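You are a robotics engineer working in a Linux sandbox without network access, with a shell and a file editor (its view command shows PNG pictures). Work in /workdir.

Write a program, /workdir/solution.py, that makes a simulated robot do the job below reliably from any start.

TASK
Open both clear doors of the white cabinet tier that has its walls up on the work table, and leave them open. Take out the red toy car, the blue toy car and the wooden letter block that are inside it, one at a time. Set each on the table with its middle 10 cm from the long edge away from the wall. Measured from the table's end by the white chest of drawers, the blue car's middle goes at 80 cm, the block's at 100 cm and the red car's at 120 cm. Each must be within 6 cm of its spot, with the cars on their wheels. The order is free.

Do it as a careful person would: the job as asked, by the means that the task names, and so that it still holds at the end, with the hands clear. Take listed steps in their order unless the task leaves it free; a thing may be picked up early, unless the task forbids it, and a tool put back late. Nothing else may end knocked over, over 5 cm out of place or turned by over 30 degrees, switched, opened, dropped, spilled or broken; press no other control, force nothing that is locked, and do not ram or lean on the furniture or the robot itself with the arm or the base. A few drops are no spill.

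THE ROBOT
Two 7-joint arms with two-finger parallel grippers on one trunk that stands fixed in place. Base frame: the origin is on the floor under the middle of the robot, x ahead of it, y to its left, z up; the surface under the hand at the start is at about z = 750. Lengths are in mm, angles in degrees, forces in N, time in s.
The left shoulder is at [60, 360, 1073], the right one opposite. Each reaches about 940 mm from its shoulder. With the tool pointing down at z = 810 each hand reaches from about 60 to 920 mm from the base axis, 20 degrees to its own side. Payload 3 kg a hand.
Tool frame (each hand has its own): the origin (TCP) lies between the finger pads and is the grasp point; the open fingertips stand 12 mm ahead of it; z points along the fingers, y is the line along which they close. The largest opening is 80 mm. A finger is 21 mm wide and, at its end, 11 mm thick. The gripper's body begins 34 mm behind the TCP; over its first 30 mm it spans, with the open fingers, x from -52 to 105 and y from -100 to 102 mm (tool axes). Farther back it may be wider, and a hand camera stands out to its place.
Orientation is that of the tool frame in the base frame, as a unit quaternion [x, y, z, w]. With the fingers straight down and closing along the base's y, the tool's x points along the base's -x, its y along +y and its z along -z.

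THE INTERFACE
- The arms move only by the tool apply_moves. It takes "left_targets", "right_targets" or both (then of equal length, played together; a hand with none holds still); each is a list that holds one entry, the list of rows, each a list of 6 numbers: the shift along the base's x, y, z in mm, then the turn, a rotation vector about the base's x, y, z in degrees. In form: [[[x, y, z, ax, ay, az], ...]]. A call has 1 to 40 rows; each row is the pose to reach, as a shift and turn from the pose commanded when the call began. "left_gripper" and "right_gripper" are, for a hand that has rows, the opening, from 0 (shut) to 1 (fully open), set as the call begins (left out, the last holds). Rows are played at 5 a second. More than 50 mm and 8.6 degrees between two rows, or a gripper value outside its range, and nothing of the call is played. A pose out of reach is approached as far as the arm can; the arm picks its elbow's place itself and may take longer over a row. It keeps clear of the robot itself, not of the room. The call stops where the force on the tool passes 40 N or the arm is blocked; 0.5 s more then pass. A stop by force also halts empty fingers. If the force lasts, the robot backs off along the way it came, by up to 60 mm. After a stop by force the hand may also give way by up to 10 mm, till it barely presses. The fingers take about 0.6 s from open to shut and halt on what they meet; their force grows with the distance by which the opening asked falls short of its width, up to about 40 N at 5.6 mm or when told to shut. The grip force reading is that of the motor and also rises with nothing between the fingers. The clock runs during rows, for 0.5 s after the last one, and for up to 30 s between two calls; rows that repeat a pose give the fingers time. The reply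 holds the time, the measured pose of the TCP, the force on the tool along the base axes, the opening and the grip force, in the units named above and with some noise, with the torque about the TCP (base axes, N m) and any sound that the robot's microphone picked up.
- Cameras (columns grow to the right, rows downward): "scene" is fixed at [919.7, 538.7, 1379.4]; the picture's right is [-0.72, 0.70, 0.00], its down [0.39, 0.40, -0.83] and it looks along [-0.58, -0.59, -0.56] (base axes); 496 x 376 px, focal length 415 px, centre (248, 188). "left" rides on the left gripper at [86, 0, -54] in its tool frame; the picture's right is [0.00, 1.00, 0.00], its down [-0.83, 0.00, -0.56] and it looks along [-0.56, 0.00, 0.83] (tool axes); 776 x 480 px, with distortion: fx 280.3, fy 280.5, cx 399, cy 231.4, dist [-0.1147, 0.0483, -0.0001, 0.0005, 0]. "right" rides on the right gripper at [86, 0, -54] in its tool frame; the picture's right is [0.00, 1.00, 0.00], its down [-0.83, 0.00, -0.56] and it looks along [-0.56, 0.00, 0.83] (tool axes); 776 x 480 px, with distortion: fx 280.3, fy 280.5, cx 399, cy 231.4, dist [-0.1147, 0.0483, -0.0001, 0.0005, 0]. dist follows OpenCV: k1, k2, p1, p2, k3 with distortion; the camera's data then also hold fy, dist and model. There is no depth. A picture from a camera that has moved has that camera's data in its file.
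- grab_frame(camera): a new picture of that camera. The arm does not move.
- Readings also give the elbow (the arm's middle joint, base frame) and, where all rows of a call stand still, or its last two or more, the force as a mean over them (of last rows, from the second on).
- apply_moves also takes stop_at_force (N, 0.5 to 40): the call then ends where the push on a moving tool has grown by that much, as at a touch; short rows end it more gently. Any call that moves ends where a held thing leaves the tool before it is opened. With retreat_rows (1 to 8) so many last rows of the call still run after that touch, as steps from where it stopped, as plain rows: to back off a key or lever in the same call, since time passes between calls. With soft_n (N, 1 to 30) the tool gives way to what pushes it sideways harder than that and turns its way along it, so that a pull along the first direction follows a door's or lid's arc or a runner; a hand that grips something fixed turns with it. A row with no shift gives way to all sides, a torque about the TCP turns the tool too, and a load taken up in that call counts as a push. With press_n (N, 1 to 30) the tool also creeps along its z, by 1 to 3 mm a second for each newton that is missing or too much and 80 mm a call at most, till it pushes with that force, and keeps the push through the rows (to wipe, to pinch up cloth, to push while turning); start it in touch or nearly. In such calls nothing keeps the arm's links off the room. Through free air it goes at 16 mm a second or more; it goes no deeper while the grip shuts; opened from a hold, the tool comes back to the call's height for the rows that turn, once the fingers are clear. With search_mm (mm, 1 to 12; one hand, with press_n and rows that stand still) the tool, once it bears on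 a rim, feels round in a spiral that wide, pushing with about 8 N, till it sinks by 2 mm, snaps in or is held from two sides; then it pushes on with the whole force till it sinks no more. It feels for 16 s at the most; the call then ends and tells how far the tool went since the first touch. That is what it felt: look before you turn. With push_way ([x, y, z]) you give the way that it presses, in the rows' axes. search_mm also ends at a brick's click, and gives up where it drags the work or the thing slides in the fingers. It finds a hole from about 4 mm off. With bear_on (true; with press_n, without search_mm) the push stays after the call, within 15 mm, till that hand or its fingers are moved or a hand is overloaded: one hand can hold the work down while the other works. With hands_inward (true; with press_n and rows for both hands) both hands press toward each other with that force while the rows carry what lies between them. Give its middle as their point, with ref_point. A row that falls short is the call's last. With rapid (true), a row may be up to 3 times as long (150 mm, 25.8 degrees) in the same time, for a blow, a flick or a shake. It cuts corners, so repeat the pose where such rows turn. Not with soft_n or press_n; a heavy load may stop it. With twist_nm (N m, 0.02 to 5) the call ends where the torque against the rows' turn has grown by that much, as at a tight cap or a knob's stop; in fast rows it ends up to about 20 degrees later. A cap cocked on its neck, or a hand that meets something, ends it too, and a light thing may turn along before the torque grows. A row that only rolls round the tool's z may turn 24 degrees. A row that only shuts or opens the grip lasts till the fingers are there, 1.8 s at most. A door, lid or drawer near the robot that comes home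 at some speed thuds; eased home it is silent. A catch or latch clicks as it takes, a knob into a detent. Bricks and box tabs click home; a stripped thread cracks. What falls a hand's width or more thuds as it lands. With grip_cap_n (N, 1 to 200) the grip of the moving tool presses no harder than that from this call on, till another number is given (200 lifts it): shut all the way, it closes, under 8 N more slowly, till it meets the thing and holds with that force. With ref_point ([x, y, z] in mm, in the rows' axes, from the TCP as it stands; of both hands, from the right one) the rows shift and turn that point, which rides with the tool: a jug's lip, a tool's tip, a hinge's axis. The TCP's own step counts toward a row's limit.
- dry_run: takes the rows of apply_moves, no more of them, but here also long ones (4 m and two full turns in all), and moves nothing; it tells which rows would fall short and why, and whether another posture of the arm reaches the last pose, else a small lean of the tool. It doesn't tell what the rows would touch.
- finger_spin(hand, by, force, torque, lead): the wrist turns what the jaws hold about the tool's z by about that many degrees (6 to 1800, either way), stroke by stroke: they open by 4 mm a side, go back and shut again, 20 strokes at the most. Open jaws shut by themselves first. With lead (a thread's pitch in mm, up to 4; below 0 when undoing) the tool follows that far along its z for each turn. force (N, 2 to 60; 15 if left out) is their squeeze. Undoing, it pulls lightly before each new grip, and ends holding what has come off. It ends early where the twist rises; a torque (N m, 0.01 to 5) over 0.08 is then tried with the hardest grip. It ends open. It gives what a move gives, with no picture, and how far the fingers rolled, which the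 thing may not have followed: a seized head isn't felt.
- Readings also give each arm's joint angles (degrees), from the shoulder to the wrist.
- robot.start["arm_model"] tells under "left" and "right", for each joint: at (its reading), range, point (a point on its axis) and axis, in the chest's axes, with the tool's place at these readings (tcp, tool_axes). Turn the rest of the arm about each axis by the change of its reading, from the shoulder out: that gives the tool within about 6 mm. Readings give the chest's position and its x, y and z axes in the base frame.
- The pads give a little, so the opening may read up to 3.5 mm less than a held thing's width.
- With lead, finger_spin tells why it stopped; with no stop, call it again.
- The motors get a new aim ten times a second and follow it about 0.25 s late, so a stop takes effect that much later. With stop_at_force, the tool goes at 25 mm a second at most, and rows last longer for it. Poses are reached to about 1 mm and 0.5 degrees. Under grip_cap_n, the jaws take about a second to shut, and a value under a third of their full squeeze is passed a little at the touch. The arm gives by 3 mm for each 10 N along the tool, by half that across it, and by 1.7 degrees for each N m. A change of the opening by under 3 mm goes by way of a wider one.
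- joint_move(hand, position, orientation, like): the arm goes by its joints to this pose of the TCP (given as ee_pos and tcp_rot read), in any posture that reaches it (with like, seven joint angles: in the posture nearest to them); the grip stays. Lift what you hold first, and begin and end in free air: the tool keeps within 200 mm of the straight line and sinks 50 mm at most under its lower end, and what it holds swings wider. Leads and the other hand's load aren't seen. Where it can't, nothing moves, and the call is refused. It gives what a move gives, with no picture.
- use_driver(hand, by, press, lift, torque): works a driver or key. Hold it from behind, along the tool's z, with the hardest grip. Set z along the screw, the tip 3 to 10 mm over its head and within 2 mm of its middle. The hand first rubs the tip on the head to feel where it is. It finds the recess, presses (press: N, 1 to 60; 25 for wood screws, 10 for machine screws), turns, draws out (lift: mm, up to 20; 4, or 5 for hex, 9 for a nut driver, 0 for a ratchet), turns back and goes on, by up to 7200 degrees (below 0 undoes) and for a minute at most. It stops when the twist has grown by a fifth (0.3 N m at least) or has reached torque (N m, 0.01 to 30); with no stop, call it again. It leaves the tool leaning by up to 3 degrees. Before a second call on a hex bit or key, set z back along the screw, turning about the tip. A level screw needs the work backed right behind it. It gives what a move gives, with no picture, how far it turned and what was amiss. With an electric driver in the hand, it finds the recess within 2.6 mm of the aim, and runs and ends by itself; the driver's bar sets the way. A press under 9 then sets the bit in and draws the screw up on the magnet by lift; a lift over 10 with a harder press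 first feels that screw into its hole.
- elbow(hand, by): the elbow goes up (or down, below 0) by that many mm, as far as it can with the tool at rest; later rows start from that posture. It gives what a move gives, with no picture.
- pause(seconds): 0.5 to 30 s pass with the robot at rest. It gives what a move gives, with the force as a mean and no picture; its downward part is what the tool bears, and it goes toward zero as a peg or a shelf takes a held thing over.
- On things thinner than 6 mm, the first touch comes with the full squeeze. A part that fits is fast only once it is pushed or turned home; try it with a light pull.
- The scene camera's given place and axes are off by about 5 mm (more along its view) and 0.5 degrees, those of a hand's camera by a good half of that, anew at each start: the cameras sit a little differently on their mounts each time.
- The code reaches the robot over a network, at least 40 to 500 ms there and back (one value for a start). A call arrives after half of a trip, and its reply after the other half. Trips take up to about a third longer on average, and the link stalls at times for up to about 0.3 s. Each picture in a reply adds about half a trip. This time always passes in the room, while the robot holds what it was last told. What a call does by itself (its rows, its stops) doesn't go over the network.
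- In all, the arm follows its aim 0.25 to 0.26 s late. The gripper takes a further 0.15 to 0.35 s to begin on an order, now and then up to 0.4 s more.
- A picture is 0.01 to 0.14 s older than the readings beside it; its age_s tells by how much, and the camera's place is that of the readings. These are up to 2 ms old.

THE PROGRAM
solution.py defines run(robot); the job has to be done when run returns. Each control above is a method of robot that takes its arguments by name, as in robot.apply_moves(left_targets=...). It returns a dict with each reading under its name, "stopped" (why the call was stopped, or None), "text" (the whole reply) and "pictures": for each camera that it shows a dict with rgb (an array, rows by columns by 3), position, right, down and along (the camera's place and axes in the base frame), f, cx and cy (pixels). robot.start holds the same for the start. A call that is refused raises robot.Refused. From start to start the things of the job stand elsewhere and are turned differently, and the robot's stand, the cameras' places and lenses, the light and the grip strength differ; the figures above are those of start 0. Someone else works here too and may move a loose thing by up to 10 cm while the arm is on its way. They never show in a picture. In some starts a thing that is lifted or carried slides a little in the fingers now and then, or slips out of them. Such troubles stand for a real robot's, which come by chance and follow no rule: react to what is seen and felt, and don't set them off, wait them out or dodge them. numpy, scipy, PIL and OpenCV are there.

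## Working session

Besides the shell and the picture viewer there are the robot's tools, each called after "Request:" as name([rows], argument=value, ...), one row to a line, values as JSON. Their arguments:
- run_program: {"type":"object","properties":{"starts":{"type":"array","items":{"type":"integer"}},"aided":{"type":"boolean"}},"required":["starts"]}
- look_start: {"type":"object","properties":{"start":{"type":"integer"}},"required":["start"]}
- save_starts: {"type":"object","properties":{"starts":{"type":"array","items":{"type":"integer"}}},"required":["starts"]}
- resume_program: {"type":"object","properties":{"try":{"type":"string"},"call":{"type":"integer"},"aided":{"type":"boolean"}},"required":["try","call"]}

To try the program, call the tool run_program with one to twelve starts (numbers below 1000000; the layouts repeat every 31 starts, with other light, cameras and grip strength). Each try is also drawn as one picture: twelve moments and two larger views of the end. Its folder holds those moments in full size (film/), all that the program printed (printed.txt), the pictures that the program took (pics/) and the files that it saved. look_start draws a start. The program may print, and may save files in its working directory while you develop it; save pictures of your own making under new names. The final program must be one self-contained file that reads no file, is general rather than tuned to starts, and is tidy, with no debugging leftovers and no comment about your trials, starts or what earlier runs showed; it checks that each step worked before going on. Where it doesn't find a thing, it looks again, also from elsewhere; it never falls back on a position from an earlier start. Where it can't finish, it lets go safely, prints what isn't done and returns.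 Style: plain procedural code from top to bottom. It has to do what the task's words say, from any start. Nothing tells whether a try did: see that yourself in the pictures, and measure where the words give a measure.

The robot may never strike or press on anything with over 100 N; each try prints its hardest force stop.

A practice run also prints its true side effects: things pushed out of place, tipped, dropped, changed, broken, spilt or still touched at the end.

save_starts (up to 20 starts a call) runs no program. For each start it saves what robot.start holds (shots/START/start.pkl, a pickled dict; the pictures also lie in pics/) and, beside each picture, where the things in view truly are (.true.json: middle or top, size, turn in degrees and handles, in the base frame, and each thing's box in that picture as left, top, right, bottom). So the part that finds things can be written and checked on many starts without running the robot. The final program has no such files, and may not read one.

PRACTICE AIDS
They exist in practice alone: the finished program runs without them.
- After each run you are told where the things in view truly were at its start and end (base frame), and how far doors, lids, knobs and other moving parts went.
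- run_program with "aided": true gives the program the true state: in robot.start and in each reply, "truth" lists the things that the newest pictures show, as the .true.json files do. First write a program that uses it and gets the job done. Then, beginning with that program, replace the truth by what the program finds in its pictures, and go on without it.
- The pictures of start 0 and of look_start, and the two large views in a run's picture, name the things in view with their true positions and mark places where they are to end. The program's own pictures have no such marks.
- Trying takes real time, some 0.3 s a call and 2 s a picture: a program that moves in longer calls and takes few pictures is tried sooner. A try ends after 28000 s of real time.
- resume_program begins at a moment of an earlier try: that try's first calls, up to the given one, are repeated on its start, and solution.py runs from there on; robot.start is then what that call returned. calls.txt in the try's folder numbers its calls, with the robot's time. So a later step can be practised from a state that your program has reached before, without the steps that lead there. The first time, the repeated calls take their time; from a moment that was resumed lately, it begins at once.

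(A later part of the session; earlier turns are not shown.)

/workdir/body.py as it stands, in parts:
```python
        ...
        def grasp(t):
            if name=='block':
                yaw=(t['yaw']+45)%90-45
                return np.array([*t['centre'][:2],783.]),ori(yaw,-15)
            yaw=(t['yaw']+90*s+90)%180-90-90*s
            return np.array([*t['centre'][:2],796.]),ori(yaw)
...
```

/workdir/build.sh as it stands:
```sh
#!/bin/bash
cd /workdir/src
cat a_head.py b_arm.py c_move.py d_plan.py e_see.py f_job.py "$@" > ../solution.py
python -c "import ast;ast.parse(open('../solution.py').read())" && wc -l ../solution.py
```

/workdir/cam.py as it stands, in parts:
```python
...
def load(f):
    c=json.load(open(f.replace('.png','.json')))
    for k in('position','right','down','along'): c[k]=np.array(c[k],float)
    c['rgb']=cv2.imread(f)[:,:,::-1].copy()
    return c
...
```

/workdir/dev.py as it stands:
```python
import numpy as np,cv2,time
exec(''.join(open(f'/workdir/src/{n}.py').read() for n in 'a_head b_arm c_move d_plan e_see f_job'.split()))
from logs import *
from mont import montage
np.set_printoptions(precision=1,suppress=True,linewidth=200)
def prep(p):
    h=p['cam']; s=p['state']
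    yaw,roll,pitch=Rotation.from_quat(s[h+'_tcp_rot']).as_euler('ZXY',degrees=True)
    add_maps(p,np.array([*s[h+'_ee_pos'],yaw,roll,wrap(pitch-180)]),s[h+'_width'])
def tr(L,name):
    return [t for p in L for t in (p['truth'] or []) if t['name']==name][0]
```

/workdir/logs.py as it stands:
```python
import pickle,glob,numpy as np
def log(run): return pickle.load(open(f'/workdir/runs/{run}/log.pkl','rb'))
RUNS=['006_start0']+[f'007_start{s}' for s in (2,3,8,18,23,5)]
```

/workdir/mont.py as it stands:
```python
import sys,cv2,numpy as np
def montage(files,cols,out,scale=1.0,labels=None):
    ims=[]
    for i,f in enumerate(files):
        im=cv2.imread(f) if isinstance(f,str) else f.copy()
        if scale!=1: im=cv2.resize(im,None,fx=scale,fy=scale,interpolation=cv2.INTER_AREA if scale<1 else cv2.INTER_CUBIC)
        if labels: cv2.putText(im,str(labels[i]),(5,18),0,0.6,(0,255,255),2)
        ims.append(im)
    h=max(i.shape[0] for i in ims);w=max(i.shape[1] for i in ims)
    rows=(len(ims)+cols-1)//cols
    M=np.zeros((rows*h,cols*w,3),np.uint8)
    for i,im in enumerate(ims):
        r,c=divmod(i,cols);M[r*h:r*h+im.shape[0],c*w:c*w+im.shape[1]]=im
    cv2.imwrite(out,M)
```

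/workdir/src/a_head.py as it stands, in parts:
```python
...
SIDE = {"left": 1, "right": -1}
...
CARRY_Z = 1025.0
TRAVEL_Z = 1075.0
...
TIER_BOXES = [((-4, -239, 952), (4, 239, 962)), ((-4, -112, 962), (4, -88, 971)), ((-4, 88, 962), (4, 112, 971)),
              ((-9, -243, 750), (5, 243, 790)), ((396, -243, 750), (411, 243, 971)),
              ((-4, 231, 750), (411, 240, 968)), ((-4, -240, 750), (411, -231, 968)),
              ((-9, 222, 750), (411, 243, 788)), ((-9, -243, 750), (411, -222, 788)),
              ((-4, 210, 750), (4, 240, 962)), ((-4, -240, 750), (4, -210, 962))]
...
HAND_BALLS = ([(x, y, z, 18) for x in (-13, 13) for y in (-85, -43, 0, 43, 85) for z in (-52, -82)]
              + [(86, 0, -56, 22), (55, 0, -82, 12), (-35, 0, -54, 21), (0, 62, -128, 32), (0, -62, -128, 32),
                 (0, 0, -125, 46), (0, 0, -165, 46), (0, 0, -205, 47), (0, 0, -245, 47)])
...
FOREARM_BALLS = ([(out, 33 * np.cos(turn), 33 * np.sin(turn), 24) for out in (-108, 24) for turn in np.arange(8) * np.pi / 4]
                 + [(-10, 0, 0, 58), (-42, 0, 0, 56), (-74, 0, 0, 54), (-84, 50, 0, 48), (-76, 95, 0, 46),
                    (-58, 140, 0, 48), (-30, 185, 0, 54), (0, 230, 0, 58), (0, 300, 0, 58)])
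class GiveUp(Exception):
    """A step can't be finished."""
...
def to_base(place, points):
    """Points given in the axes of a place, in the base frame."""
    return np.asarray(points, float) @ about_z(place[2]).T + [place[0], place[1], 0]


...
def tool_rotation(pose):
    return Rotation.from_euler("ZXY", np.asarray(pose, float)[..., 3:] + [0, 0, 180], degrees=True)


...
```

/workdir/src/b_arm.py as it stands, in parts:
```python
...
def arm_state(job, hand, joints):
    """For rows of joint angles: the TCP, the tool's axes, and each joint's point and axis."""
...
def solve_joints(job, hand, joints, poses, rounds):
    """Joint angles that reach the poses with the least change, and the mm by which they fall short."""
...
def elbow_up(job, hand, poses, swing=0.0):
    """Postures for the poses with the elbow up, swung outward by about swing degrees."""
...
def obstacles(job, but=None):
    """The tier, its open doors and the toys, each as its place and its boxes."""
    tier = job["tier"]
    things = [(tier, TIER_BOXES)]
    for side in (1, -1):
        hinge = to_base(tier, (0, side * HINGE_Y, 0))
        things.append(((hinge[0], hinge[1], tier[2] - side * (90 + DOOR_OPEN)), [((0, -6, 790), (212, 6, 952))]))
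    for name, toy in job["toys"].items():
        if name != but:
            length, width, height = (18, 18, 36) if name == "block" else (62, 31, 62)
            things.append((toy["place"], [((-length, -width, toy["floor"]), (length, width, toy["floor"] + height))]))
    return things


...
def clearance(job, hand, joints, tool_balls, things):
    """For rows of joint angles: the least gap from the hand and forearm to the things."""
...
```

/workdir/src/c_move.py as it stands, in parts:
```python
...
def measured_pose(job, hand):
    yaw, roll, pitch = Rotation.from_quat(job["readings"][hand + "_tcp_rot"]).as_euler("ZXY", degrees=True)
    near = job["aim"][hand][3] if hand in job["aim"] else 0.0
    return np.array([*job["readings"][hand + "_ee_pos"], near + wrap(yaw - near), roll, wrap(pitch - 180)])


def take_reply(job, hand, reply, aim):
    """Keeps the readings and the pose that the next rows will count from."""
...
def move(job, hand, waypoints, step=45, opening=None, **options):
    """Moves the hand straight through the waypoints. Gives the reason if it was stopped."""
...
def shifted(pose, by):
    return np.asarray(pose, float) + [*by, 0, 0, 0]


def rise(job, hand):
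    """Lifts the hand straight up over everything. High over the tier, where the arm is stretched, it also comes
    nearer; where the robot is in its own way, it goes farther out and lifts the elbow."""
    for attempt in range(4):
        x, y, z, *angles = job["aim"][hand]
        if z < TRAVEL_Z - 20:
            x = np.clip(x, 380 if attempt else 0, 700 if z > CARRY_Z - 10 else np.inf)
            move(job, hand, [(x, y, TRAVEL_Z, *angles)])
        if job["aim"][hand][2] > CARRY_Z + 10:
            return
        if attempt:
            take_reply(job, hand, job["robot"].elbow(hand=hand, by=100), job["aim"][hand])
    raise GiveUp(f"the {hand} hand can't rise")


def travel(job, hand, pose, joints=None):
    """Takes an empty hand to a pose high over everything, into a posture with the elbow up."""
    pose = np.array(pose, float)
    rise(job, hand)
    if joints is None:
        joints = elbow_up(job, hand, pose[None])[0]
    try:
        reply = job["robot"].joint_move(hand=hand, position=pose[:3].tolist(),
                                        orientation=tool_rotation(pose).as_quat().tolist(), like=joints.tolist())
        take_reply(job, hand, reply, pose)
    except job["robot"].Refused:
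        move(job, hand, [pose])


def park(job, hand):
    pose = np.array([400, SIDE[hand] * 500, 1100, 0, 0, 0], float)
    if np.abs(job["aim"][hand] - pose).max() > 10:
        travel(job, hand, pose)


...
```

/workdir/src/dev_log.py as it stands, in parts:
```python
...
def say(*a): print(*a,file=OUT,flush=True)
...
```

```bash
cd /workdir; cat > dry2.py <<'E'
from dev import *
import pickle,re,collections
R,out=pickle.load(open('runs/016_start0/dry.pkl','rb'))
job={'readings':R,'arms':R['arm_model']}
JR=np.array(out[0][2])[None]
tcp,tool,pts,axes=arm_state(job,'right',JR); print('right pts',pts[0].round(),tcp)
def balls(J):
    tcp,tool,points,axes=arm_state(job,'left',J)
    tb,ab=np.array(HAND_BALLS,float),np.array(FOREARM_BALLS,float)
    back = axes[:, 4] * np.sign(np.sum(axes[:, 4] * (points[:, 3] - points[:, 5]), axis=1, keepdims=True))
    fa=np.stack([axes[:,5],back,np.cross(axes[:,5],back)],axis=1)
    return np.concatenate([tcp[:,None]+tb[:,:3]@tool.transpose(0,2,1),points[:,5,None]+ab[:,:3]@fa],axis=1),np.r_[tb[:,3],ab[:,3]],points
J=np.array([o[1] for o in out],float); P=np.array([o[3] for o in out]); Js=[]
for k in range(20):
    J,_=solve_joints(job,'left',J,P[:,k],4); Js.append(J)
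Js=np.stack(Js,1)
why=[];row=[]
for o in out:
    m=re.search(r'row (\d+): ([^;]*);',o[4]); why.append(m.group(2) if m else 'ok'); row.append(int(m.group(1))-1 if m else 19)
row=np.array(row); why=np.array(why)
Je=Js[np.arange(len(out)),row]; Pe=P[np.arange(len(out)),row]
B,rad,pts=balls(Je)
pickle.dump((Js,P,row,why),open('view/dry.pkl','wb'))
if __name__=='__main__':
  for w in ('other arm','body'):
    print(w)
    for i in np.flatnonzero([w in x for x in why]):
        d=np.linalg.norm(B[i]-np.clip(B[i],(60,-360,740),(60,-360,1073)),axis=1)-rad
        e=np.linalg.norm(B[i]-np.clip(B[i],(60,360,740),(60,360,1073)),axis=1)-rad
        print(Pe[i].round(),Je[i].round(),'R',d.min().round(),B[i][d.argmin()].round(),'L',e.min().round(),'elbow',pts[i,3].round(),'wrist',pts[i,5].round())
E
python dry2.py
```

```text
right pts [[  60. -360. 1073.]
 [  60. -360. 1073.]
 [-101. -293. 1336.]
 [ -37. -319. 1382.]
 [ 319. -466. 1307.]
 [ 319. -466. 1307.]
 [ 400. -499. 1200.]] [[ 400.5 -499.4 1099.6]]
other arm
[ 352. -216. 1071. -146.   -9.   12.] [ 30.  33.  50.  82. -33.  90. -65.] R 255.0 [ 219. -213. 1249.] L 380.0 elbow [ 219.  197. 1307.] wrist [ 319. -182. 1291.]
[ 367. -289.  911. -158.   -7.   26.] [ 95.  51. -35.  76.   0.  67. -91.] R 85.0 [ 159. -316. 1084.] L 383.0 elbow [  83.   69. 1220.] wrist [ 257. -264. 1106.]
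[ 263. -295.  911. -117.  -23.   17.] [ 85.  62. -28.  47.  25. 104. -56.] R 89.0 [ 161. -335. 1117.] L 384.0 elbow [ 128.   52. 1158.] wrist [ 270. -313. 1135.]
[ 240. -340.  914. -129.   13.  -11.] [101.  38. -29.  98.  31.  34. -74.] R 55.0 [ 102. -293. 1079.] L 366.0 elbow [  50.  106. 1278.] wrist [ 180. -212. 1089.]
[ 263. -189.  929. -149.  -31.   15.] [ 97.  41. -32.  85.   8.  92. -90.] R 84.0 [ 149. -307. 1106.] L 378.0 elbow [  73.   97. 1266.] wrist [ 231. -242. 1146.]
[ 262. -260. 1008.  -64.    8.    1.] [ 71.  22.   3.  97. -11.  63.  15.] R 112.0 [ 182. -314. 1076.] L 367.0 elbow [ 119.  173. 1334.] wrist [ 219. -189. 1217.]
[ 309. -290. 1058. -108.   -5.   -6.] [ 28.  37.  52.  84. -22.  70. -27.] R 179.0 [ 230. -273. 1118.] L 378.0 elbow [ 231.  194. 1296.] wrist [ 318. -187. 1258.]
[ 338. -206.  918. -105.   48.    8.] [109.  29. -42. 119. -55.  32.  19.] R 147.0 [ 156. -191. 1080.] L 339.0 elbow [  43.  146. 1319.] wrist [ 216. -117. 1084.]
[ 249. -248. 1038. -100.    7.    0.] [102.  18. -31. 104.   3.  58. -29.] R 133.0 [ 157. -245. 1079.] L 360.0 elbow [  67.  192. 1353.] wrist [ 196. -161. 1238.]
[ 238. -271.  939.  -85.    2.    7.] [100.  33. -29.  95.  14.  63. -18.] R 83.0 [ 111. -283. 1127.] L 370.0 elbow [  61.  123. 1298.] wrist [ 198. -216. 1153.]
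[ 420. -204. 1007.  -49.   25.   17.] [ 61.  42.   4.  65. -22.  97.  21.] R 220.0 [ 273. -278. 1160.] L 386.0 elbow [ 187.  120. 1254.] wrist [ 357. -233. 1221.]
[ 229. -244. 1030.  -16.   11.   15.] [63. 27. 12. 85.  1. 85. 60.] R 128.0 [ 204. -334. 1066.] L 377.0 elbow [ 144.  160. 1317.] wrist [ 247. -213. 1252.]
[ 361. -210.  945.  -26.   38.   12.] [ 66.  50.   4.  61. -21. 105.  49.] R 146.0 [ 223. -329. 1112.] L 386.0 elbow [ 175.   88. 1212.] wrist [ 313. -275. 1155.]
[ 248. -299.  874.  -56.    6.  -19.] [ 70.  33.   5. 107. -32.  27.  43.] R 81.0 [ 150. -318.  937.] L 357.0 elbow [ 137.  132. 1294.] wrist [ 211. -170. 1055.]
[ 366. -170. 1065.  -37.   20.   14.] [ 58.  26.   8.  81. -13.  95.  32.] R 251.0 [ 306. -260. 1115.] L 380.0 elbow [ 164.  175. 1321.] wrist [ 330. -180. 1287.]
[ 270. -330.  813.    7.  -28.  -26.] [ 67.  45.   8.  97. -79.  26. 154.] R 88.0 [ 168. -337.  824.] L 367.0 elbow [ 161.   98. 1240.] wrist [ 232. -197.  991.]
[ 249. -215. 1029.  -41.    1.  -23.] [ 11.  12.  65. 123. -40.  39.  60.] R 130.0 [ 168. -258. 1070.] L 332.0 elbow [ 146.  268. 1374.] wrist [ 206.  -81. 1204.]
[ 321. -176. 1069.   -9.   30.   -1.] [ 33.  35.  51.  80. -36. 106.  75.] R 223.0 [ 288. -287. 1097.] L 381.0 elbow [ 214.  184. 1301.] wrist [ 290. -201. 1290.]
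[ 286. -297. 1074.  -36.    4.  -12.] [104.  26. -38.  90.   6.  60.  32.] R 143.0 [ 215. -355. 1116.] L 373.0 elbow [  59.  155. 1327.] wrist [ 210. -202. 1263.]
[ 303. -150.  879.  -19.   39.  -17.] [108.  36. -37. 109. -18.  63.  59.] R 110.0 [ 186. -265. 1060.] L 354.0 elbow [  33.  117. 1290.] wrist [ 185. -170. 1069.]
[ 381. -291. 1036.   -7.   -1.    3.] [ 89.  42. -39.  71.  28.  78.  44.] R 225.0 [ 247. -286. 1219.] L 384.0 elbow [ 117.  104. 1267.] wrist [ 336. -222. 1246.]
[ 318. -280.  901.   -0.   10.  -22.] [105.  45. -40.  91.   4.  55.  69.] R 70.0 [ 115. -284. 1073.] L 373.0 elbow [  42.   86. 1250.] wrist [ 212. -230. 1093.]
[ 390. -241.  920.  -38.   36.    7.] [ 91.  58. -38.  62.   2.  90.  26.] R 108.0 [ 183. -316. 1089.] L 386.0 elbow [ 107.   57. 1184.] wrist [ 288. -285. 1115.]
[ 326. -243.  827.  -41.   35.   -2.] [101.  55. -36.  84.  -1.  65.  33.] R 64.0 [ 116. -292.  991.] L 378.0 elbow [  52.   60. 1201.] wrist [ 216. -249. 1023.]
[ 255. -294.  954.   12.    3.  -11.] [ 69.  32.   9.  91. -18.  62.  97.] R 90.0 [ 162. -315.  992.] L 373.0 elbow [ 134.  136. 1299.] wrist [ 211. -225. 1163.]
[ 318. -226.  923.   35.    3.  -21.] [ 67.  30.   5.  97. -25.  64. 119.] R 136.0 [ 149. -231. 1106.] L 367.0 elbow [ 144.  145. 1304.] wrist [ 251. -193. 1135.]
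[ 266. -299. 1027.   66.  -41.   21.] [ 46.  19.  26. 114. -75.  18. 193.] R 114.0 [ 192. -333. 1090.] L 348.0 elbow [ 154.  213. 1349.] wrist [ 245. -122. 1164.]
[ 269. -217.  992.   11.   27.  -22.] [105.  36. -35.  86.  -6.  87.  77.] R 76.0 [  95. -291. 1137.] L 377.0 elbow [  45.  115. 1289.] wrist [ 178. -243. 1196.]
[ 361. -169. 1000.   88.  -10.  -25.] [-58. -58. 102.  92.  32.  85. 130.] R 147.0 [ 165. -254. 1157.] L 372.0 elbow [ -15.   83. 1228.] wrist [ 255. -200. 1196.]
[ 268. -268.  989.   70.  -14.   22.] [-44. -40. 109. 114.  68.  41.  96.] R 133.0 [ 122. -243. 1157.] L 348.0 elbow [ -46.  147. 1296.] wrist [ 175. -144. 1152.]
[ 348. -174.  905.   88.   -6.   -9.] [-56. -55. 109. 107.  47.  65. 124.] R 149.0 [ 168. -200. 1114.] L 357.0 elbow [ -27.   89. 1233.] wrist [ 254. -155. 1109.]
[ 291. -224.  893.   72.    4.    7.] [-59. -47. 118. 108.  58.  60. 104.] R 133.0 [ 165. -244. 1088.] L 356.0 elbow [  -8.  102. 1262.] wrist [ 238. -159. 1101.]
[ 314. -190.  995.   77.  -10.   -9.] [133.  43. -76. 109.  32.  63. 124.] R 148.0 [ 150. -228. 1137.] L 355.0 elbow [ -39.  136. 1289.] wrist [ 211. -150. 1191.]
[ 392. -227.  995.   64.   27.    1.] [ 82.  54. -48.  59.  45. 106. 106.] R 290.0 [ 303. -205. 1244.] L 386.0 elbow [ 163.   85. 1216.] wrist [ 422. -210. 1218.]
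body
[ 412.  278.  836. -125.   47.   23.] [-110.  -51.  136.  173.    2.  -74.  -65.] R 492.0 [ 264.  148. 1129.] L 72.0 elbow [ 209.  113. 1227.] wrist [218. 357. 919.]
[ 252.  290. 1031. -116.    7.  -12.] [   4.  -78.    4.  178.   18.   77. -115.] R 592.0 [ 152.  230. 1225.] L 96.0 elbow [-230.  375. 1221.] wrist [ 161.  342. 1230.]
[277. 193. 998. -60.  13. -14.] [ 55. -65. -23. 182. -38.  50.   3.] R 505.0 [ 195.  145. 1032.] L 78.0 elbow [ -59.  589. 1273.] wrist [ 179.  293. 1174.]
[232. 272. 960.  -5.  30. -10.] [ 50. -57.   3. 181. -26.  73.  56.] R 491.0 [ 179.  155. 1170.] L 95.0 elbow [ -86.  527. 1313.] wrist [ 144.  245. 1166.]
[ 264. -141.  857.   58.  -48.   -8.] [  21.   30.   54.  135. -108.   56.  220.] R 180.0 [ 188. -203.  886.] L 270.0 elbow [ 222.  227. 1324.] wrist [ 183.  -44. 1042.]
[ 277.  -45. 1007.  114.    8.   -5.] [-28. -47.  77. 132.  51.  80. 136.] R 277.0 [ 180. -114. 1199.] L 315.0 elbow [ -95.  187. 1303.] wrist [ 231.  -17. 1226.]
[ 285. -101.  903.   93.   -7.   -6.] [-36. -51. 100. 128.  52.  58. 125.] R 176.0 [ 158. -187. 1097.] L 324.0 elbow [ -97.  144. 1260.] wrist [ 187.  -78. 1105.]
[ 372.  -54. 1030.  104.  -23.  -15.] [-39. -61.  84. 121.  35.  72. 135.] R 219.0 [ 169. -172. 1181.] L 338.0 elbow [ -99.  125. 1234.] wrist [ 233.  -82. 1205.]
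[266. -29. 926. 104.  -2.  -1.] [-22. -49.  86. 143.  58.  59. 126.] R 249.0 [ 146. -102. 1097.] L 283.0 elbow [-127.  195. 1284.] wrist [ 178.    0. 1131.]
[ 370. -128.  994.  104.  -24.   10.] [-36. -57.  92. 127.  56.  44. 128.] R 197.0 [ 155. -162. 1098.] L 328.0 elbow [-106.  136. 1243.] wrist [ 210.  -74. 1142.]
[328.   2. 882.  79. -39. -16.] [155.  59. -74. 151.  44.  21. 129.] R 278.0 [ 99. -60. 963.] L 261.0 elbow [-161.  167. 1216.] wrist [ 142.   36. 1004.]
[352. -94. 953. 112.  -5.  11.] [141.  37. -84. 133.  54.  43. 133.] R 244.0 [ 182. -126. 1121.] L 313.0 elbow [ -42.  172. 1319.] wrist [ 241.  -32. 1139.]
[ 382.  -95. 1059.   86.  -40.   -3.] [151.  56. -96. 132.  35.  37. 125.] R 223.0 [ 168. -149. 1142.] L 313.0 elbow [-128.  164. 1255.] wrist [ 195.  -44. 1173.]
[332. -10. 972. 102. -10. -22.] [143.  47. -90. 128.  29.  73. 136.] R 237.0 [ 191. -151. 1159.] L 325.0 elbow [ -75.  154. 1287.] wrist [ 240.  -51. 1174.]
[ 380.  -71. 1036.  105.  -22.    2.] [147.  49. -97. 129.  39.  52. 135.] R 252.0 [ 176. -121. 1146.] L 322.0 elbow [ -92.  165. 1287.] wrist [ 232.  -40. 1202.]
```

```bash
cd /workdir; cat > src/dev_dry.py <<'E'

import pickle
def run(robot):
    job = {"robot": robot, "readings": dict(robot.start), "arms": robot.start["arm_model"], "aim": {}, "table": None, "tier": None, "toys": {}, "open": [], "holding": None}
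    for hand in SIDE: job["aim"][hand] = measured_pose(job, hand)
    out={}
    park(job,'left')
    for key in ((400,-500,0),(320,-660,-45),(320,-660,-75),(320,-660,-110),(200,-780,-90),(400,-650,-60)):
      pose=np.array([*key[:2],1100,0,0,0.]); travel(job,'right',pose,elbow_up(job,'right',pose[None],key[2])[0])
      rng=np.random.default_rng(0); out[key]=[]
      for yaw,swing in ((-90,0),(0,50),(0,-30)):
        pose=np.array([450,0,1075,yaw,0,0.])
        travel(job,'left',pose,elbow_up(job,'left',pose[None],swing)[0])
        J=job['readings']['left_joint angles']; JR=job['readings']['right_joint angles']
        for k in range(30):
            big=k%2
            end=np.array([rng.uniform(210,400),rng.uniform(-400,-250),rng.uniform(790,1075),yaw+rng.uniform(-40,40),rng.uniform(-1,1)*(57 if big else 12),rng.uniform(-30,30)])
            start=job['aim']['left']
            part=np.array([start+(end-start)*i/30 for i in range(1,31)])
            turns = (tool_rotation(part) * tool_rotation(start).inv()).as_rotvec(degrees=True)
            r=robot.dry_run(left_targets=[np.hstack([part[:, :3] - start[:3], turns]).tolist()])
            out[key].append((start,J,JR,part,r['text']))
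    pickle.dump((dict(job['readings'],pictures=None),out),open('dry.pkl','wb'))
E
./build.sh dev_dry.py
```

```text
894 ../solution.py
```

Request:
run_program(starts=[0], aided=true)

```text
start 0: the program ran to its end; ended at 224 s after 567 calls; force stops 0; side effects: none; picture: runs/017_start0/film.png
truly, at the start (base frame, mm): base tier left door middle [559.0, 109.0, 871.0], turned to 0.0 degrees (shut 0.0, open 150.0); base tier right door middle [559.0, -109.0, 871.0], turned to 0.0 degrees (shut 0.0, open 150.0); toy car middle [740.0, 110.0, 794.0], turned -90.0 degrees; work table front strip top [305.0, 0.0, 750.0], turned -90.0 degrees; toy car middle [740.0, -110.0, 794.0], turned -90.0 degrees; letter block middle [710.0, 0.0, 781.0], turned -90.0 degrees; base tier right snap bead middle [760.0, -233.0, 967.0], slid to 0.0 (shut 0.0, open 4.0); base tier right side panel middle [760.0, -235.0, 872.0], turned to 90.0 degrees (shut 0.0, open 90.0); base tier left snap bead middle [760.0, 233.0, 967.0], slid to 0.0 (shut 0.0, open 4.0); base tier front snap bead middle [561.0, 0.0, 967.0], slid to 0.0 (shut 0.0, open 4.0); base tier left side panel middle [760.0, 235.0, 872.0], turned to 90.0 degrees (shut 0.0, open 90.0); base tier door frame middle [559.0, 0.0, 846.0], turned to 90.0 degrees (shut 0.0, open 90.0); next tier right door middle [587.0, 461.0, 768.0], turned to -0.0 degrees (shut 0.0, open 150.0); next tier right side panel middle [685.0, 428.0, 779.0], turned to -0.0 degrees (shut 0.0, open 90.0); rubber mallet middle [515.0, -470.0, 779.0], turned -86.0 degrees; next tier door frame middle [562.0, 570.0, 768.0], turned to -0.0 degrees (shut 0.0, open 90.0)
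truly, at the end (base frame, mm): base tier left door middle [559.0, 109.0, 871.0], turned to 0.0 degrees (shut 0.0, open 150.0); base tier right door middle [559.0, -109.0, 871.0], turned to 0.0 degrees (shut 0.0, open 150.0); toy car middle [740.0, 110.0, 794.0], turned -90.0 degrees; work table front strip top [305.0, 0.0, 750.0], turned -90.0 degrees; toy car middle [740.0, -110.0, 794.0], turned -90.0 degrees; letter block middle [710.0, 0.0, 781.0], turned -90.0 degrees; base tier front snap bead middle [561.0, 0.0, 967.0], slid to 0.0 (shut 0.0, open 4.0); base tier door frame middle [559.0, 0.0, 846.0], turned to 90.0 degrees (shut 0.0, open 90.0); rubber mallet middle [515.0, -470.0, 779.0], turned -86.0 degrees; sponge middle [510.0, -720.0, 766.0]; base tier left snap bead middle [760.0, 233.0, 967.0], slid to 0.0 (shut 0.0, open 4.0); base tier right snap bead middle [760.0, -233.0, 967.0], slid to 0.0 (shut 0.0, open 4.0); base tier left side panel middle [760.0, 235.0, 872.0], turned to 90.0 degrees (shut 0.0, open 90.0); base tier right side panel middle [760.0, -235.0, 872.0], turned to 90.0 degrees (shut 0.0, open 90.0); base tier middle [760.0, 0.0, 769.0], turned -90.0 degrees
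truly, parts that move: base tier left door turns from 0 (shut) to 150 (open) degrees: 0 at the start, 0 to 0 on the way, 0 at the end; base tier right door turns from 0 (shut) to 150 (open) degrees: 0 at the start, 0 to 0 on the way, 0 at the end; base tier right snap bead slides from 0 (shut) to 4 (open) mm: 0 at the start, 0 to 0 on the way, 0 at the end; base tier right side panel turns from 0 (shut) to 90 (open) degrees: 90 at the start, 90 to 90 on the way, 90 at the end; base tier left snap bead slides from 0 (shut) to 4 (open) mm: 0 at the start, 0 to 0 on the way, 0 at the end; base tier front snap bead slides from 0 (shut) to 4 (open) mm: 0 at the start, 0 to 0 on the way, 0 at the end; base tier left side panel turns from 0 (shut) to 90 (open) degrees: 90 at the start, 90 to 90 on the way, 90 at the end; base tier door frame turns from 0 (shut) to 90 (open) degrees: 90 at the start, 90 to 90 on the way, 90 at the end
```

```bash
cd /workdir; cat > dry1.py <<'E'
from dev import *
import pickle,re,collections
R,O=pickle.load(open('runs/017_start0/dry.pkl','rb'))
for key,out in O.items():
    n=0;rows=0
    for s,J,JR,part,t in out:
        m=re.search(r'row (\d+): ([^;]*);',t)
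        if m and 'other' in m.group(2): n+=1; rows+=31-int(m.group(1))
    print(key,np.round(out[0][2]),n,rows)
E
python dry1.py
```

```text
(400, -500, 0) [-23. -34.   0. 147.   0.  67. -22.] 41 236
(320, -660, -45) [ -3. -37. -40. 141. -24.  71. -28.] 12 51
(320, -660, -75) [ 10. -45. -49. 140. -34.  76. -20.] 9 33
(320, -660, -110) [  84.   38. -139.  141.   25.   71.  -70.] 42 340
(200, -780, -90) [  54.   30. -132.  134.   24.   69.  -91.] 38 215
(400, -650, -60) [ 24. -36. -55. 133. -30.  72. -16.] 8 28
```

```bash
cd /workdir; cat > dry3.py <<'E'
from dev import *
import pickle,re
R,O=pickle.load(open('runs/017_start0/dry.pkl','rb')); out=O[(400,-650,-60)]
job={'readings':R,'arms':R['arm_model']}
J=np.array([o[1] for o in out],float); P=np.array([o[3] for o in out]); Js=[]
for k in range(30):
    J,_=solve_joints(job,'left',J,P[:,k],4); Js.append(J)
Js=np.stack(Js,1); why=[];row=[]
for o in out:
    m=re.search(r'row (\d+): ([^;]*);',o[4]); why.append(m.group(2) if m else 'ok'); row.append(int(m.group(1))-1 if m else 29)
Je=Js[np.arange(len(out)),row]; Pe=P[np.arange(len(out)),row]
for box in ([(0,-420,740),(120,-300,1130)],[(-40,-460,740),(150,-270,1150)]):
    g=clearance(job,'left',Je,HAND_BALLS,[((0,0,0),[box])])
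    print(box)
    for i in np.argsort(g)[:26]: print(round(float(g[i])),why[i],Pe[i].round())
E
python dry3.py | head -28
```

```text
[(0, -420, 740), (120, -300, 1130)]
-35 the arm would meet the other arm [ 328. -291.  838.  -21.   44.  -18.]
-26 ok [ 228. -399.  882.   39.  -27.   20.]
-24 the arm would meet the other arm [ 266. -345.  935.   18.   11.   -9.]
-22 the arm would meet the other arm [ 248. -259.  894. -122.   15.   26.]
-13 the arm would meet the other arm [ 331. -360.  802. -129.    8.   25.]
-12 the arm is stretched [ 286. -246. 1003.  -20.   45.    9.]
-6 the arm would meet the other arm [ 280. -225.  972.   -1.   38.  -21.]
2 the arm would meet the other arm [ 380. -269.  984.  -55.   47.   14.]
4 ok [ 325. -291.  945.  -55.   36.  -30.]
4 ok [ 248. -305. 1015.    9.  -35.  -23.]
6 the arm is stretched [ 388. -246.  804.  -62.   53.   27.]
8 ok [ 294. -257.  932.  -96.    3.   30.]
10 ok [ 239. -370.  913.    1.  -35.   17.]
11 the arm would meet the robot's body [ 267. -337.  798. -120.   19.    9.]
11 the arm would meet the robot's body [ 251. -330.  817.   17.  -45.   -6.]
15 the arm would meet the other arm [ 254. -338. 1043.    9.   -0.  -17.]
17 ok [ 212. -328.  842.   38.   10.   28.]
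19 the arm would meet the other arm [ 250. -330.  999.   30.  -17.  -15.]
20 ok [ 345. -282. 1018.  -14.   34.  -16.]
20 ok [ 287. -370.  816.  -84.   -5.   10.]
21 ok [ 254. -288.  973.   18.  -10.   -9.]
21 ok [ 212. -345.  812.  -78.  -26.   12.]
22 ok [ 223. -284. 1024.   -8.  -23.  -13.]
23 the arm is stretched [ 388. -342.  837.   30.    9.  -27.]
24 ok [ 238. -254. 1044.  -64.   -0.  -16.]
24 ok [ 316. -342.  968.    7.  -18.  -12.]
[(-40, -460, 740), (150, -270, 1150)]
```

```bash
cd /workdir; python - <<'E'
def sub(f,a,b):
    s=open(f).read(); assert s.count(a)==1,(f,a,s.count(a)); open(f,'w').write(s.replace(a,b))
f='src/c_move.py'
s=open(f).read()
i=s.index('def rise('); j=s.index('def travel(')
s=s[:i]+'''def rise(job, hand):
    """Lifts the hand straight up over everything. High over the tier, where the arm is stretched, it also comes
    nearer. Where the robot is in its own way, it first goes toward the free middle of the table, more upright."""
    for _ in range(4):
        pose = job["aim"][hand]
        if pose[2] < TRAVEL_Z - 20:
            nearer = max(0, pose[0] - 700) if pose[2] > CARRY_Z - 10 else 0
            move(job, hand, [shifted(pose, (-nearer, 0, TRAVEL_Z - pose[2]))])
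        pose = job["aim"][hand]
        if pose[2] > CARRY_Z + 10:
            return
        if pose[0] < 450:
            move(job, hand, [(2 * pose + (400, 0, pose[2], pose[3], 0, 0)) / 3], stop_at_force=8)
        take_reply(job, hand, job["robot"].elbow(hand=hand, by=100), job["aim"][hand])
    raise GiveUp(f"the {hand} hand can't rise")


'''+s[j:]
open(f,'w').write(s)
sub(f,'''    pose = np.array([400, SIDE[hand] * 500, 1100, 0, 0, 0], float)
    if np.abs(job["aim"][hand] - pose).max() > 10:
        travel(job, hand, pose)
''','''    """Puts the hand high at its own side, with the elbow out of the other arm's way."""
    pose = np.array([400, SIDE[hand] * 650, 1100, 0, 0, 0], float)
    if np.abs(job["aim"][hand] - pose).max() > 10:
        travel(job, hand, pose, elbow_up(job, hand, pose[None], -60)[0])
''')
sub('src/b_arm.py','''    """The tier, its open doors and the toys, each as its place and its boxes."""
    tier = job["tier"]
    things = [(tier, TIER_BOXES)]
''','''    """The tier, the robot's shoulders, the open doors and the toys, each as its place and its boxes."""
    tier = job["tier"]
    things = [(tier, TIER_BOXES)]
    things += [((*arm["point"][0][:2], 0), [((-66, -66, 740), (66, 66, 1135))]) for arm in job["arms"].values()]
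''')
E
python - <<'E'
import pickle
st=pickle.load(open('/workdir/shots/0/start.pkl','rb'))
print(st['arm_model'].keys(), st['arm_model']['left']['point'][0])
E
OMP_NUM_THREADS=1 python cover3.py nom 30 | cut -c1-150
```

```text
dict_keys(['left', 'right']) [60.0, 360.0, 0.0]
0 (559, 0, 0, 0) red car [181. 110. -90.] r0 left [-90.   0.  10.] J3=-49 gap 18 spare 25 | z1025 out [ 389. -100.  784.  -90.    0.   10.] gap 31 spa
1 (559, 0, 0, 0) blue car [ 181. -110.  -90.] r0 right [90.  0. 10.] J3=-49 gap 18 spare 25 | z1025 out [389.   0. 784.  90.   0.  10.] gap 31 spare 2
2 (559, 0, 0, 0) block [151.   0. -90.] r0 right [ 0. 10. 10.] J3=1 gap 36 spare 14 | z1025 out [280.   0. 776.  90.   0.  10.] gap 44 spare 14
3 (615, 0, 50, 0) red car [181. 110. -90.] r0 left [90.  0. 10.] J3=-43 gap 39 spare 16 | z1025 out [330. 200. 784.   0.   0.  10.] gap 75 spare 9
4 (615, 0, 50, 0) blue car [ 181. -110.  -90.] r0 right [-90.   0.  10.] J3=-43 gap 39 spare 16 | z1025 out [ 330. -200.  784.    0.    0.   10.] gap 
5 (615, 0, 50, 0) block [151.   0. -90.] r0 right [ 90.  10. -30.] J3=51 gap 27 spare 11 | z1025 out [330.   0. 780. 180.   0. -30.] gap 32 spare 11
6 (584, -35, 0, 0) red car [181. 110. -90.] r0 left [90.  0.  0.] J3=-46 gap 28 spare 13 | z1025 out [ 414. -135.  783.  -90.    0.    0.] gap 34 spar
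7 (584, -35, 0, 0) blue car [ 181. -110.  -90.] r0 right [-90.   0.  10.] J3=1 gap 29 spare 16 | z1025 out [414. -35. 784.   0.   0.  10.] gap 61 spar
8 (584, -35, 0, 0) block [151.   0. -90.] r0 right [ 90.  10. -20.] J3=2 gap 40 spare 18 | z1025 out [280.   0. 778. 180.   0. -20.] gap 36 spare 18
9 (561, -50, 0, -50) red car [181. 110. -90.] r0 right [ 90.   0. -10.] J3=-42 gap 18 spare 11 | z1025 out [280. 150. 784. 135.   0. -10.] gap 51 spar
10 (561, -50, 0, -50) blue car [ 181. -110.  -90.] r0 right [90.  0. 10.] J3=-50 gap 22 spare 28 | z1025 out [391. -50. 784.  90.   0.  10.] gap 31 sp
11 (561, -50, 0, -50) block [151.   0. -90.] r0 right [ 0.  0. 10.] J3=-45 gap 30 spare 12 | z1025 out [280. -50. 771.   0.   0.  10.] gap 36 spare 12
12 (584, -94, 0, -50) red car [181. 110. -90.] r0 right [-90.   0.  10.] J3=-42 gap 24 spare 11 | z1025 out [280. 150. 784. -45.   0.  10.] gap 55 spa
13 (584, -94, 0, -50) blue car [ 181. -110.  -90.] r0 right [90.  0. 10.] J3=-50 gap 22 spare 27 | z1025 out [414.   6. 784.  90.   0.  10.] gap 31 sp
14 (584, -94, 0, -50) block [151.   0. -90.] r0 right [ 0. 10. 10.] J3=-44 gap 47 spare 16 | z1025 out [280. -50. 776.   0.   0.  10.] gap 37 spare 13
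15 (584, 19, 0, 0) red car [181. 110. -90.] r0 left [90.  0.  0.] J3=-47 gap 33 spare 16 | z1025 out [414. -81. 783. -90.   0.   0.] gap 34 spare 13
16 (584, 19, 0, 0) blue car [ 181. -110.  -90.] r0 right [-90.   0.   0.] J3=-47 gap 30 spare 14 | z1025 out [414.  19. 783.  90.   0.   0.] gap 63 sp
17 (584, 19, 0, 0) block [151.   0. -90.] r0 left [-90. -10. -20.] J3=2 gap 39 spare 16 | z1025 out [ 280.    0.  778. -180.    0.  -20.] gap 36 spare
18 (634, 16, 50, 0) red car [181. 110. -90.] r0 left [90.  0. 10.] J3=-43 gap 37 spare 12 | z1025 out [330. 200. 784.   0.   0.  10.] gap 77 spare 8
19 (634, 16, 50, 0) blue car [ 181. -110.  -90.] r0 right [-90.   0.  10.] J3=-42 gap 29 spare 8 | z1025 out [ 330. -200.  784.    0.    0.   10.] gap
20 (634, 16, 50, 0) block [151.   0. -90.] r0 left [88.  3. 29.] J3=-8 gap 14 spare 11 | z1025 out [330.   0. 773.   0.   0.  29.] gap 35 spare 12
21 (608, 0, 0, 0) red car [181. 110. -90.] r0 left [90.  0.  0.] J3=-46 gap 27 spare 16 | z1025 out [ 438. -100.  783.  -90.    0.    0.] gap 34 spare
22 (608, 0, 0, 0) blue car [ 181. -110.  -90.] r0 right [-90.   0.   0.] J3=-46 gap 28 spare 16 | z1025 out [438. 100. 783.  90.   0.   0.] gap 34 spa
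23 (608, 0, 0, 0) block [151.   0. -90.] r0 left [90. 10. 30.] J3=4 gap 34 spare 13 | z1025 out [280.   0. 780.   0.   0.  30.] gap 36 spare 13
24 (584, -26, 0, -50) red car [181. 110. -90.] r0 left [90.  0.  0.] J3=-47 gap 29 spare 14 | z1025 out [ 414. -126.  783.  -90.    0.    0.] gap 34 s
25 (584, -26, 0, -50) blue car [ 181. -110.  -90.] r0 right [-90.   0.  10.] J3=1 gap 28 spare 15 | z1025 out [414. -26. 784.   0.   0.  10.] gap 61 s
26 (584, -26, 0, -50) block [151.   0. -90.] r0 right [ 90.  10. -20.] J3=2 gap 40 spare 17 | z1025 out [280. -50. 778. 180.   0. -20.] gap 36 spare 1
27 (584, -49, 0, 0) red car [181. 110. -90.] r0 left [90.  0.  0.] J3=-46 gap 26 spare 12 | z1025 out [ 414. -149.  783.  -90.    0.    0.] gap 34 spa
28 (584, -49, 0, 0) blue car [ 181. -110.  -90.] r0 right [90.  0. 10.] J3=-49 gap 18 spare 24 | z1025 out [414. -49. 784.  90.   0.  10.] gap 31 spar
29 (584, -49, 0, 0) block [151.   0. -90.] r0 right [ 90.  10. -20.] J3=2 gap 40 spare 19 | z1025 out [280.   0. 778. 180.   0. -20.] gap 36 spare 18
1.0 time 5.321839014689128 12.836635112762451 gap<6 0.0
```

```bash
cd /workdir; cat > src/dev_tip.py <<'E'

_rp=release_poses; _sd=set_down; _go=grasp_options
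TODO={'red car':1,'blue car':1}
def grasp_options(job,name,variants):
    if TODO.get(name): variants=[v for v in variants if abs(v[2])>=29.9] or variants
    return _go(job,name,variants)
def release_poses(job,name,grasp):
    if not TODO.get(name): yield from _rp(job,name,grasp); return
    balls=np.array(HAND_BALLS,float)
    for across in (-100,0,100):
        for yaw in np.arange(-180,181,30):
            rel=np.array([*to_base(job['tier'],(-150,across,750)),yaw,0,-88*np.sign(grasp[5])])
            rel[2]+=max(95,7-np.min(tool_rotation(rel).apply(balls[:,:3])[:,2]-balls[:,3]))
            yield rel,0.02*abs(yaw-grasp[3])
def set_down(job,name,plan):
    r=_sd(job,name,plan)
    if TODO.get(name) and name not in job['toys'] or r and TODO.get(name):
        TODO[name]-=1; say('*** TIPPED',name); return False
    return r
E
./build.sh dev_log.py dev_tip.py
```

```text
937 ../solution.py
```

Request:
run_program(starts=[18,0], aided=true)

```text
start 18: the program ran to its end; ended at 1298 s after 478 calls; force stops 1, the hardest at 60 N; side effects: car tipped; base was pushed out of place; picture: runs/018_start18/film.png
truly, at the start (base frame, mm): base tier left door middle [584.0, 20.0, 871.0], turned to 0.0 degrees (shut 0.0, open 150.0); base tier right door middle [584.0, -198.0, 871.0], turned to 0.0 degrees (shut 0.0, open 150.0); toy car middle [765.0, 21.0, 794.0], turned -90.0 degrees; work table front strip top [305.0, -50.0, 750.0], turned -90.0 degrees; toy car middle [765.0, -199.0, 794.0], turned -90.0 degrees; letter block middle [735.0, -89.0, 781.0], turned -90.0 degrees; base tier left side panel middle [785.0, 146.0, 872.0], turned to 90.0 degrees (shut 0.0, open 90.0); base tier front snap bead middle [586.0, -89.0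, 967.0], slid to 0.0 (shut 0.0, open 4.0); base tier right snap bead middle [785.0, -322.0, 967.0], slid to 0.0 (shut 0.0, open 4.0); next tier right side panel middle [710.0, 339.0, 779.0], turned to -0.0 degrees (shut 0.0, open 90.0); base tier door frame middle [584.0, -89.0, 846.0], turned to 90.0 degrees (shut 0.0, open 90.0); next tier right door middle [612.0, 372.0, 768.0], turned to -0.0 degrees (shut 0.0, open 150.0); base tier right side panel middle [785.0, -324.0, 872.0], turned to 90.0 degrees (shut 0.0, open 90.0); next tier door frame middle [587.0, 481.0, 768.0], turned to -0.0 degrees (shut 0.0, open 90.0); base tier middle [785.0, -89.0, 769.0], turned -90.0 degrees; rubber mallet middle [515.0, -520.0, 779.0], turned -86.0 degrees
truly, at the end (base frame, mm): base tier left door middle [316.0, 142.0, 871.0], turned to 137.9 degrees (shut 0.0, open 150.0); base tier right door middle [473.0, -414.0, 871.0], turned to 135.1 degrees (shut 0.0, open 150.0); toy car middle [308.0, -165.0, 781.0], turned -179.0 degrees; work table front strip top [305.0, -50.0, 750.0], turned -90.0 degrees; toy car middle [329.0, -221.0, 781.0], turned 9.0 degrees; letter block middle [280.0, -46.0, 768.0], turned 0.0 degrees; rubber mallet middle [515.0, -520.0, 779.0], turned -86.0 degrees; sponge middle [510.0, -770.0, 766.0]; next tier left door middle [612.0, 590.0, 768.0], turned to -0.0 degrees (shut 0.0, open 150.0); rolled socks middle [519.0, 852.0, 776.0]; next tier door frame middle [587.0, 481.0, 768.0], turned to -0.0 degrees (shut 0.0, open 90.0); next tier left side panel middle [710.0, 623.0, 779.0], turned to -0.0 degrees (shut 0.0, open 90.0)
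truly, parts that move: base tier left door turns from 0 (shut) to 150 (open) degrees: 0 at the start, 0 to 137.9 on the way, 137.9 at the end; base tier right door turns from 0 (shut) to 150 (open) degrees: 0 at the start, 0 to 135.1 on the way, 135.1 at the end; base tier left side panel turns from 0 (shut) to 90 (open) degrees: 90 at the start, 90 to 90 on the way, 90 at the end; base tier front snap bead slides from 0 (shut) to 4 (open) mm: 0 at the start, 0 to 0.1 on the way, 0 at the end; base tier right snap bead slides from 0 (shut) to 4 (open) mm: 0 at the start, 0 to 0 on the way, 0 at the end; next tier right side panel turns from 0 (shut) to 90 (open) degrees: -0 at the start, -0 to -0 on the way, -0 at the end; base tier door frame turns from 0 (shut) to 90 (open) degrees: 90 at the start, 89.8 to 90 on the way, 90 at the end; next tier right door turns from 0 (shut) to 150 (open) degrees: -0 at the start, -0 to -0 on the way, -0 at the end
Not done: the red car isn't on its spot; the blue car isn't on its spot

start 0: the program ran to its end; ended at 347 s after 127 calls; force stops 1, the hardest at 41 N; side effects: car tipped; base was pushed out of place; base door l is still touched; car was dropped, not set down; car was dropped, not set down; picture: runs/018_start0/film.png
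truly, at the start (base frame, mm): base tier left door middle [559.0, 109.0, 871.0], turned to 0.0 degrees (shut 0.0, open 150.0); base tier right door middle [559.0, -109.0, 871.0], turned to 0.0 degrees (shut 0.0, open 150.0); toy car middle [740.0, 110.0, 794.0], turned -90.0 degrees; work table front strip top [305.0, 0.0, 750.0], turned -90.0 degrees; toy car middle [740.0, -110.0, 794.0], turned -90.0 degrees; letter block middle [710.0, 0.0, 781.0], turned -90.0 degrees; base tier right snap bead middle [760.0, -233.0, 967.0], slid to 0.0 (shut 0.0, open 4.0); base tier right side panel middle [760.0, -235.0, 872.0], turned to 90.0 degrees (shut 0.0, open 90.0); base tier left snap bead middle [760.0, 233.0, 967.0], slid to 0.0 (shut 0.0, open 4.0); base tier front snap bead middle [561.0, 0.0, 967.0], slid to 0.0 (shut 0.0, open 4.0); base tier left side panel middle [760.0, 235.0, 872.0], turned to 90.0 degrees (shut 0.0, open 90.0); base tier door frame middle [559.0, 0.0, 846.0], turned to 90.0 degrees (shut 0.0, open 90.0); next tier right door middle [587.0, 461.0, 768.0], turned to -0.0 degrees (shut 0.0, open 150.0); next tier right side panel middle [685.0, 428.0, 779.0], turned to -0.0 degrees (shut 0.0, open 90.0); rubber mallet middle [515.0, -470.0, 779.0], turned -86.0 degrees; next tier door frame middle [562.0, 570.0, 768.0], turned to -0.0 degrees (shut 0.0, open 90.0)
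truly, at the end (base frame, mm): base tier left door middle [220.0, 228.0, 871.0], turned to 126.4 degrees (shut 0.0, open 150.0); base tier right door middle [186.0, -350.0, 871.0], turned to 150.0 degrees (shut 0.0, open 150.0); toy car middle [305.0, -106.0, 794.0], turned -91.0 degrees; work table front strip top [305.0, 0.0, 750.0], turned -90.0 degrees; toy car middle [422.0, -11.0, 794.0], turned -99.0 degrees; letter block middle [251.0, 6.0, 768.0], turned -7.0 degrees; rubber mallet middle [503.0, -481.0, 779.0], turned -80.0 degrees; sponge middle [510.0, -720.0, 766.0]; base tier right snap bead middle [445.0, -310.0, 967.0], slid to 0.0 (shut 0.0, open 4.0); next tier door frame middle [562.0, 570.0, 768.0], turned to -0.0 degrees (shut 0.0, open 90.0); next tier left door middle [587.0, 679.0, 768.0], turned to -0.0 degrees (shut 0.0, open 150.0); base tier right side panel middle [445.0, -311.0, 872.0], turned to 90.0 degrees (shut 0.0, open 90.0); next tier right door middle [587.0, 461.0, 768.0], turned to -0.0 degrees (shut 0.0, open 150.0); rolled socks middle [519.0, 902.0, 776.0]; next tier left side panel middle [685.0, 712.0, 779.0], turned to -0.0 degrees (shut 0.0, open 90.0); spray bottle trigger middle [744.0, -909.0, 975.0], turned to -0.0 degrees (shut 0.0, open 20.0)
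truly, parts that move: base tier left door turns from 0 (shut) to 150 (open) degrees: 0 at the start, 0 to 139.2 on the way, 126.4 at the end; base tier right door turns from 0 (shut) to 150 (open) degrees: 0 at the start, 0 to 150 on the way, 150 at the end; base tier right snap bead slides from 0 (shut) to 4 (open) mm: 0 at the start, 0 to 0 on the way, 0 at the end; base tier right side panel turns from 0 (shut) to 90 (open) degrees: 90 at the start, 90 to 90 on the way, 90 at the end; base tier left snap bead slides from 0 (shut) to 4 (open) mm: 0 at the start, 0 to 0 on the way, 0 at the end; base tier front snap bead slides from 0 (shut) to 4 (open) mm: 0 at the start, 0 to 0.1 on the way, 0 at the end; base tier left side panel turns from 0 (shut) to 90 (open) degrees: 90 at the start, 90 to 90 on the way, 90 at the end; base tier door frame turns from 0 (shut) to 90 (open) degrees: 90 at the start, 89.8 to 90 on the way, 90 at the end
Stopped: the tier wasn't found
Not done: the red car isn't on its spot; the blue car isn't on its spot
```

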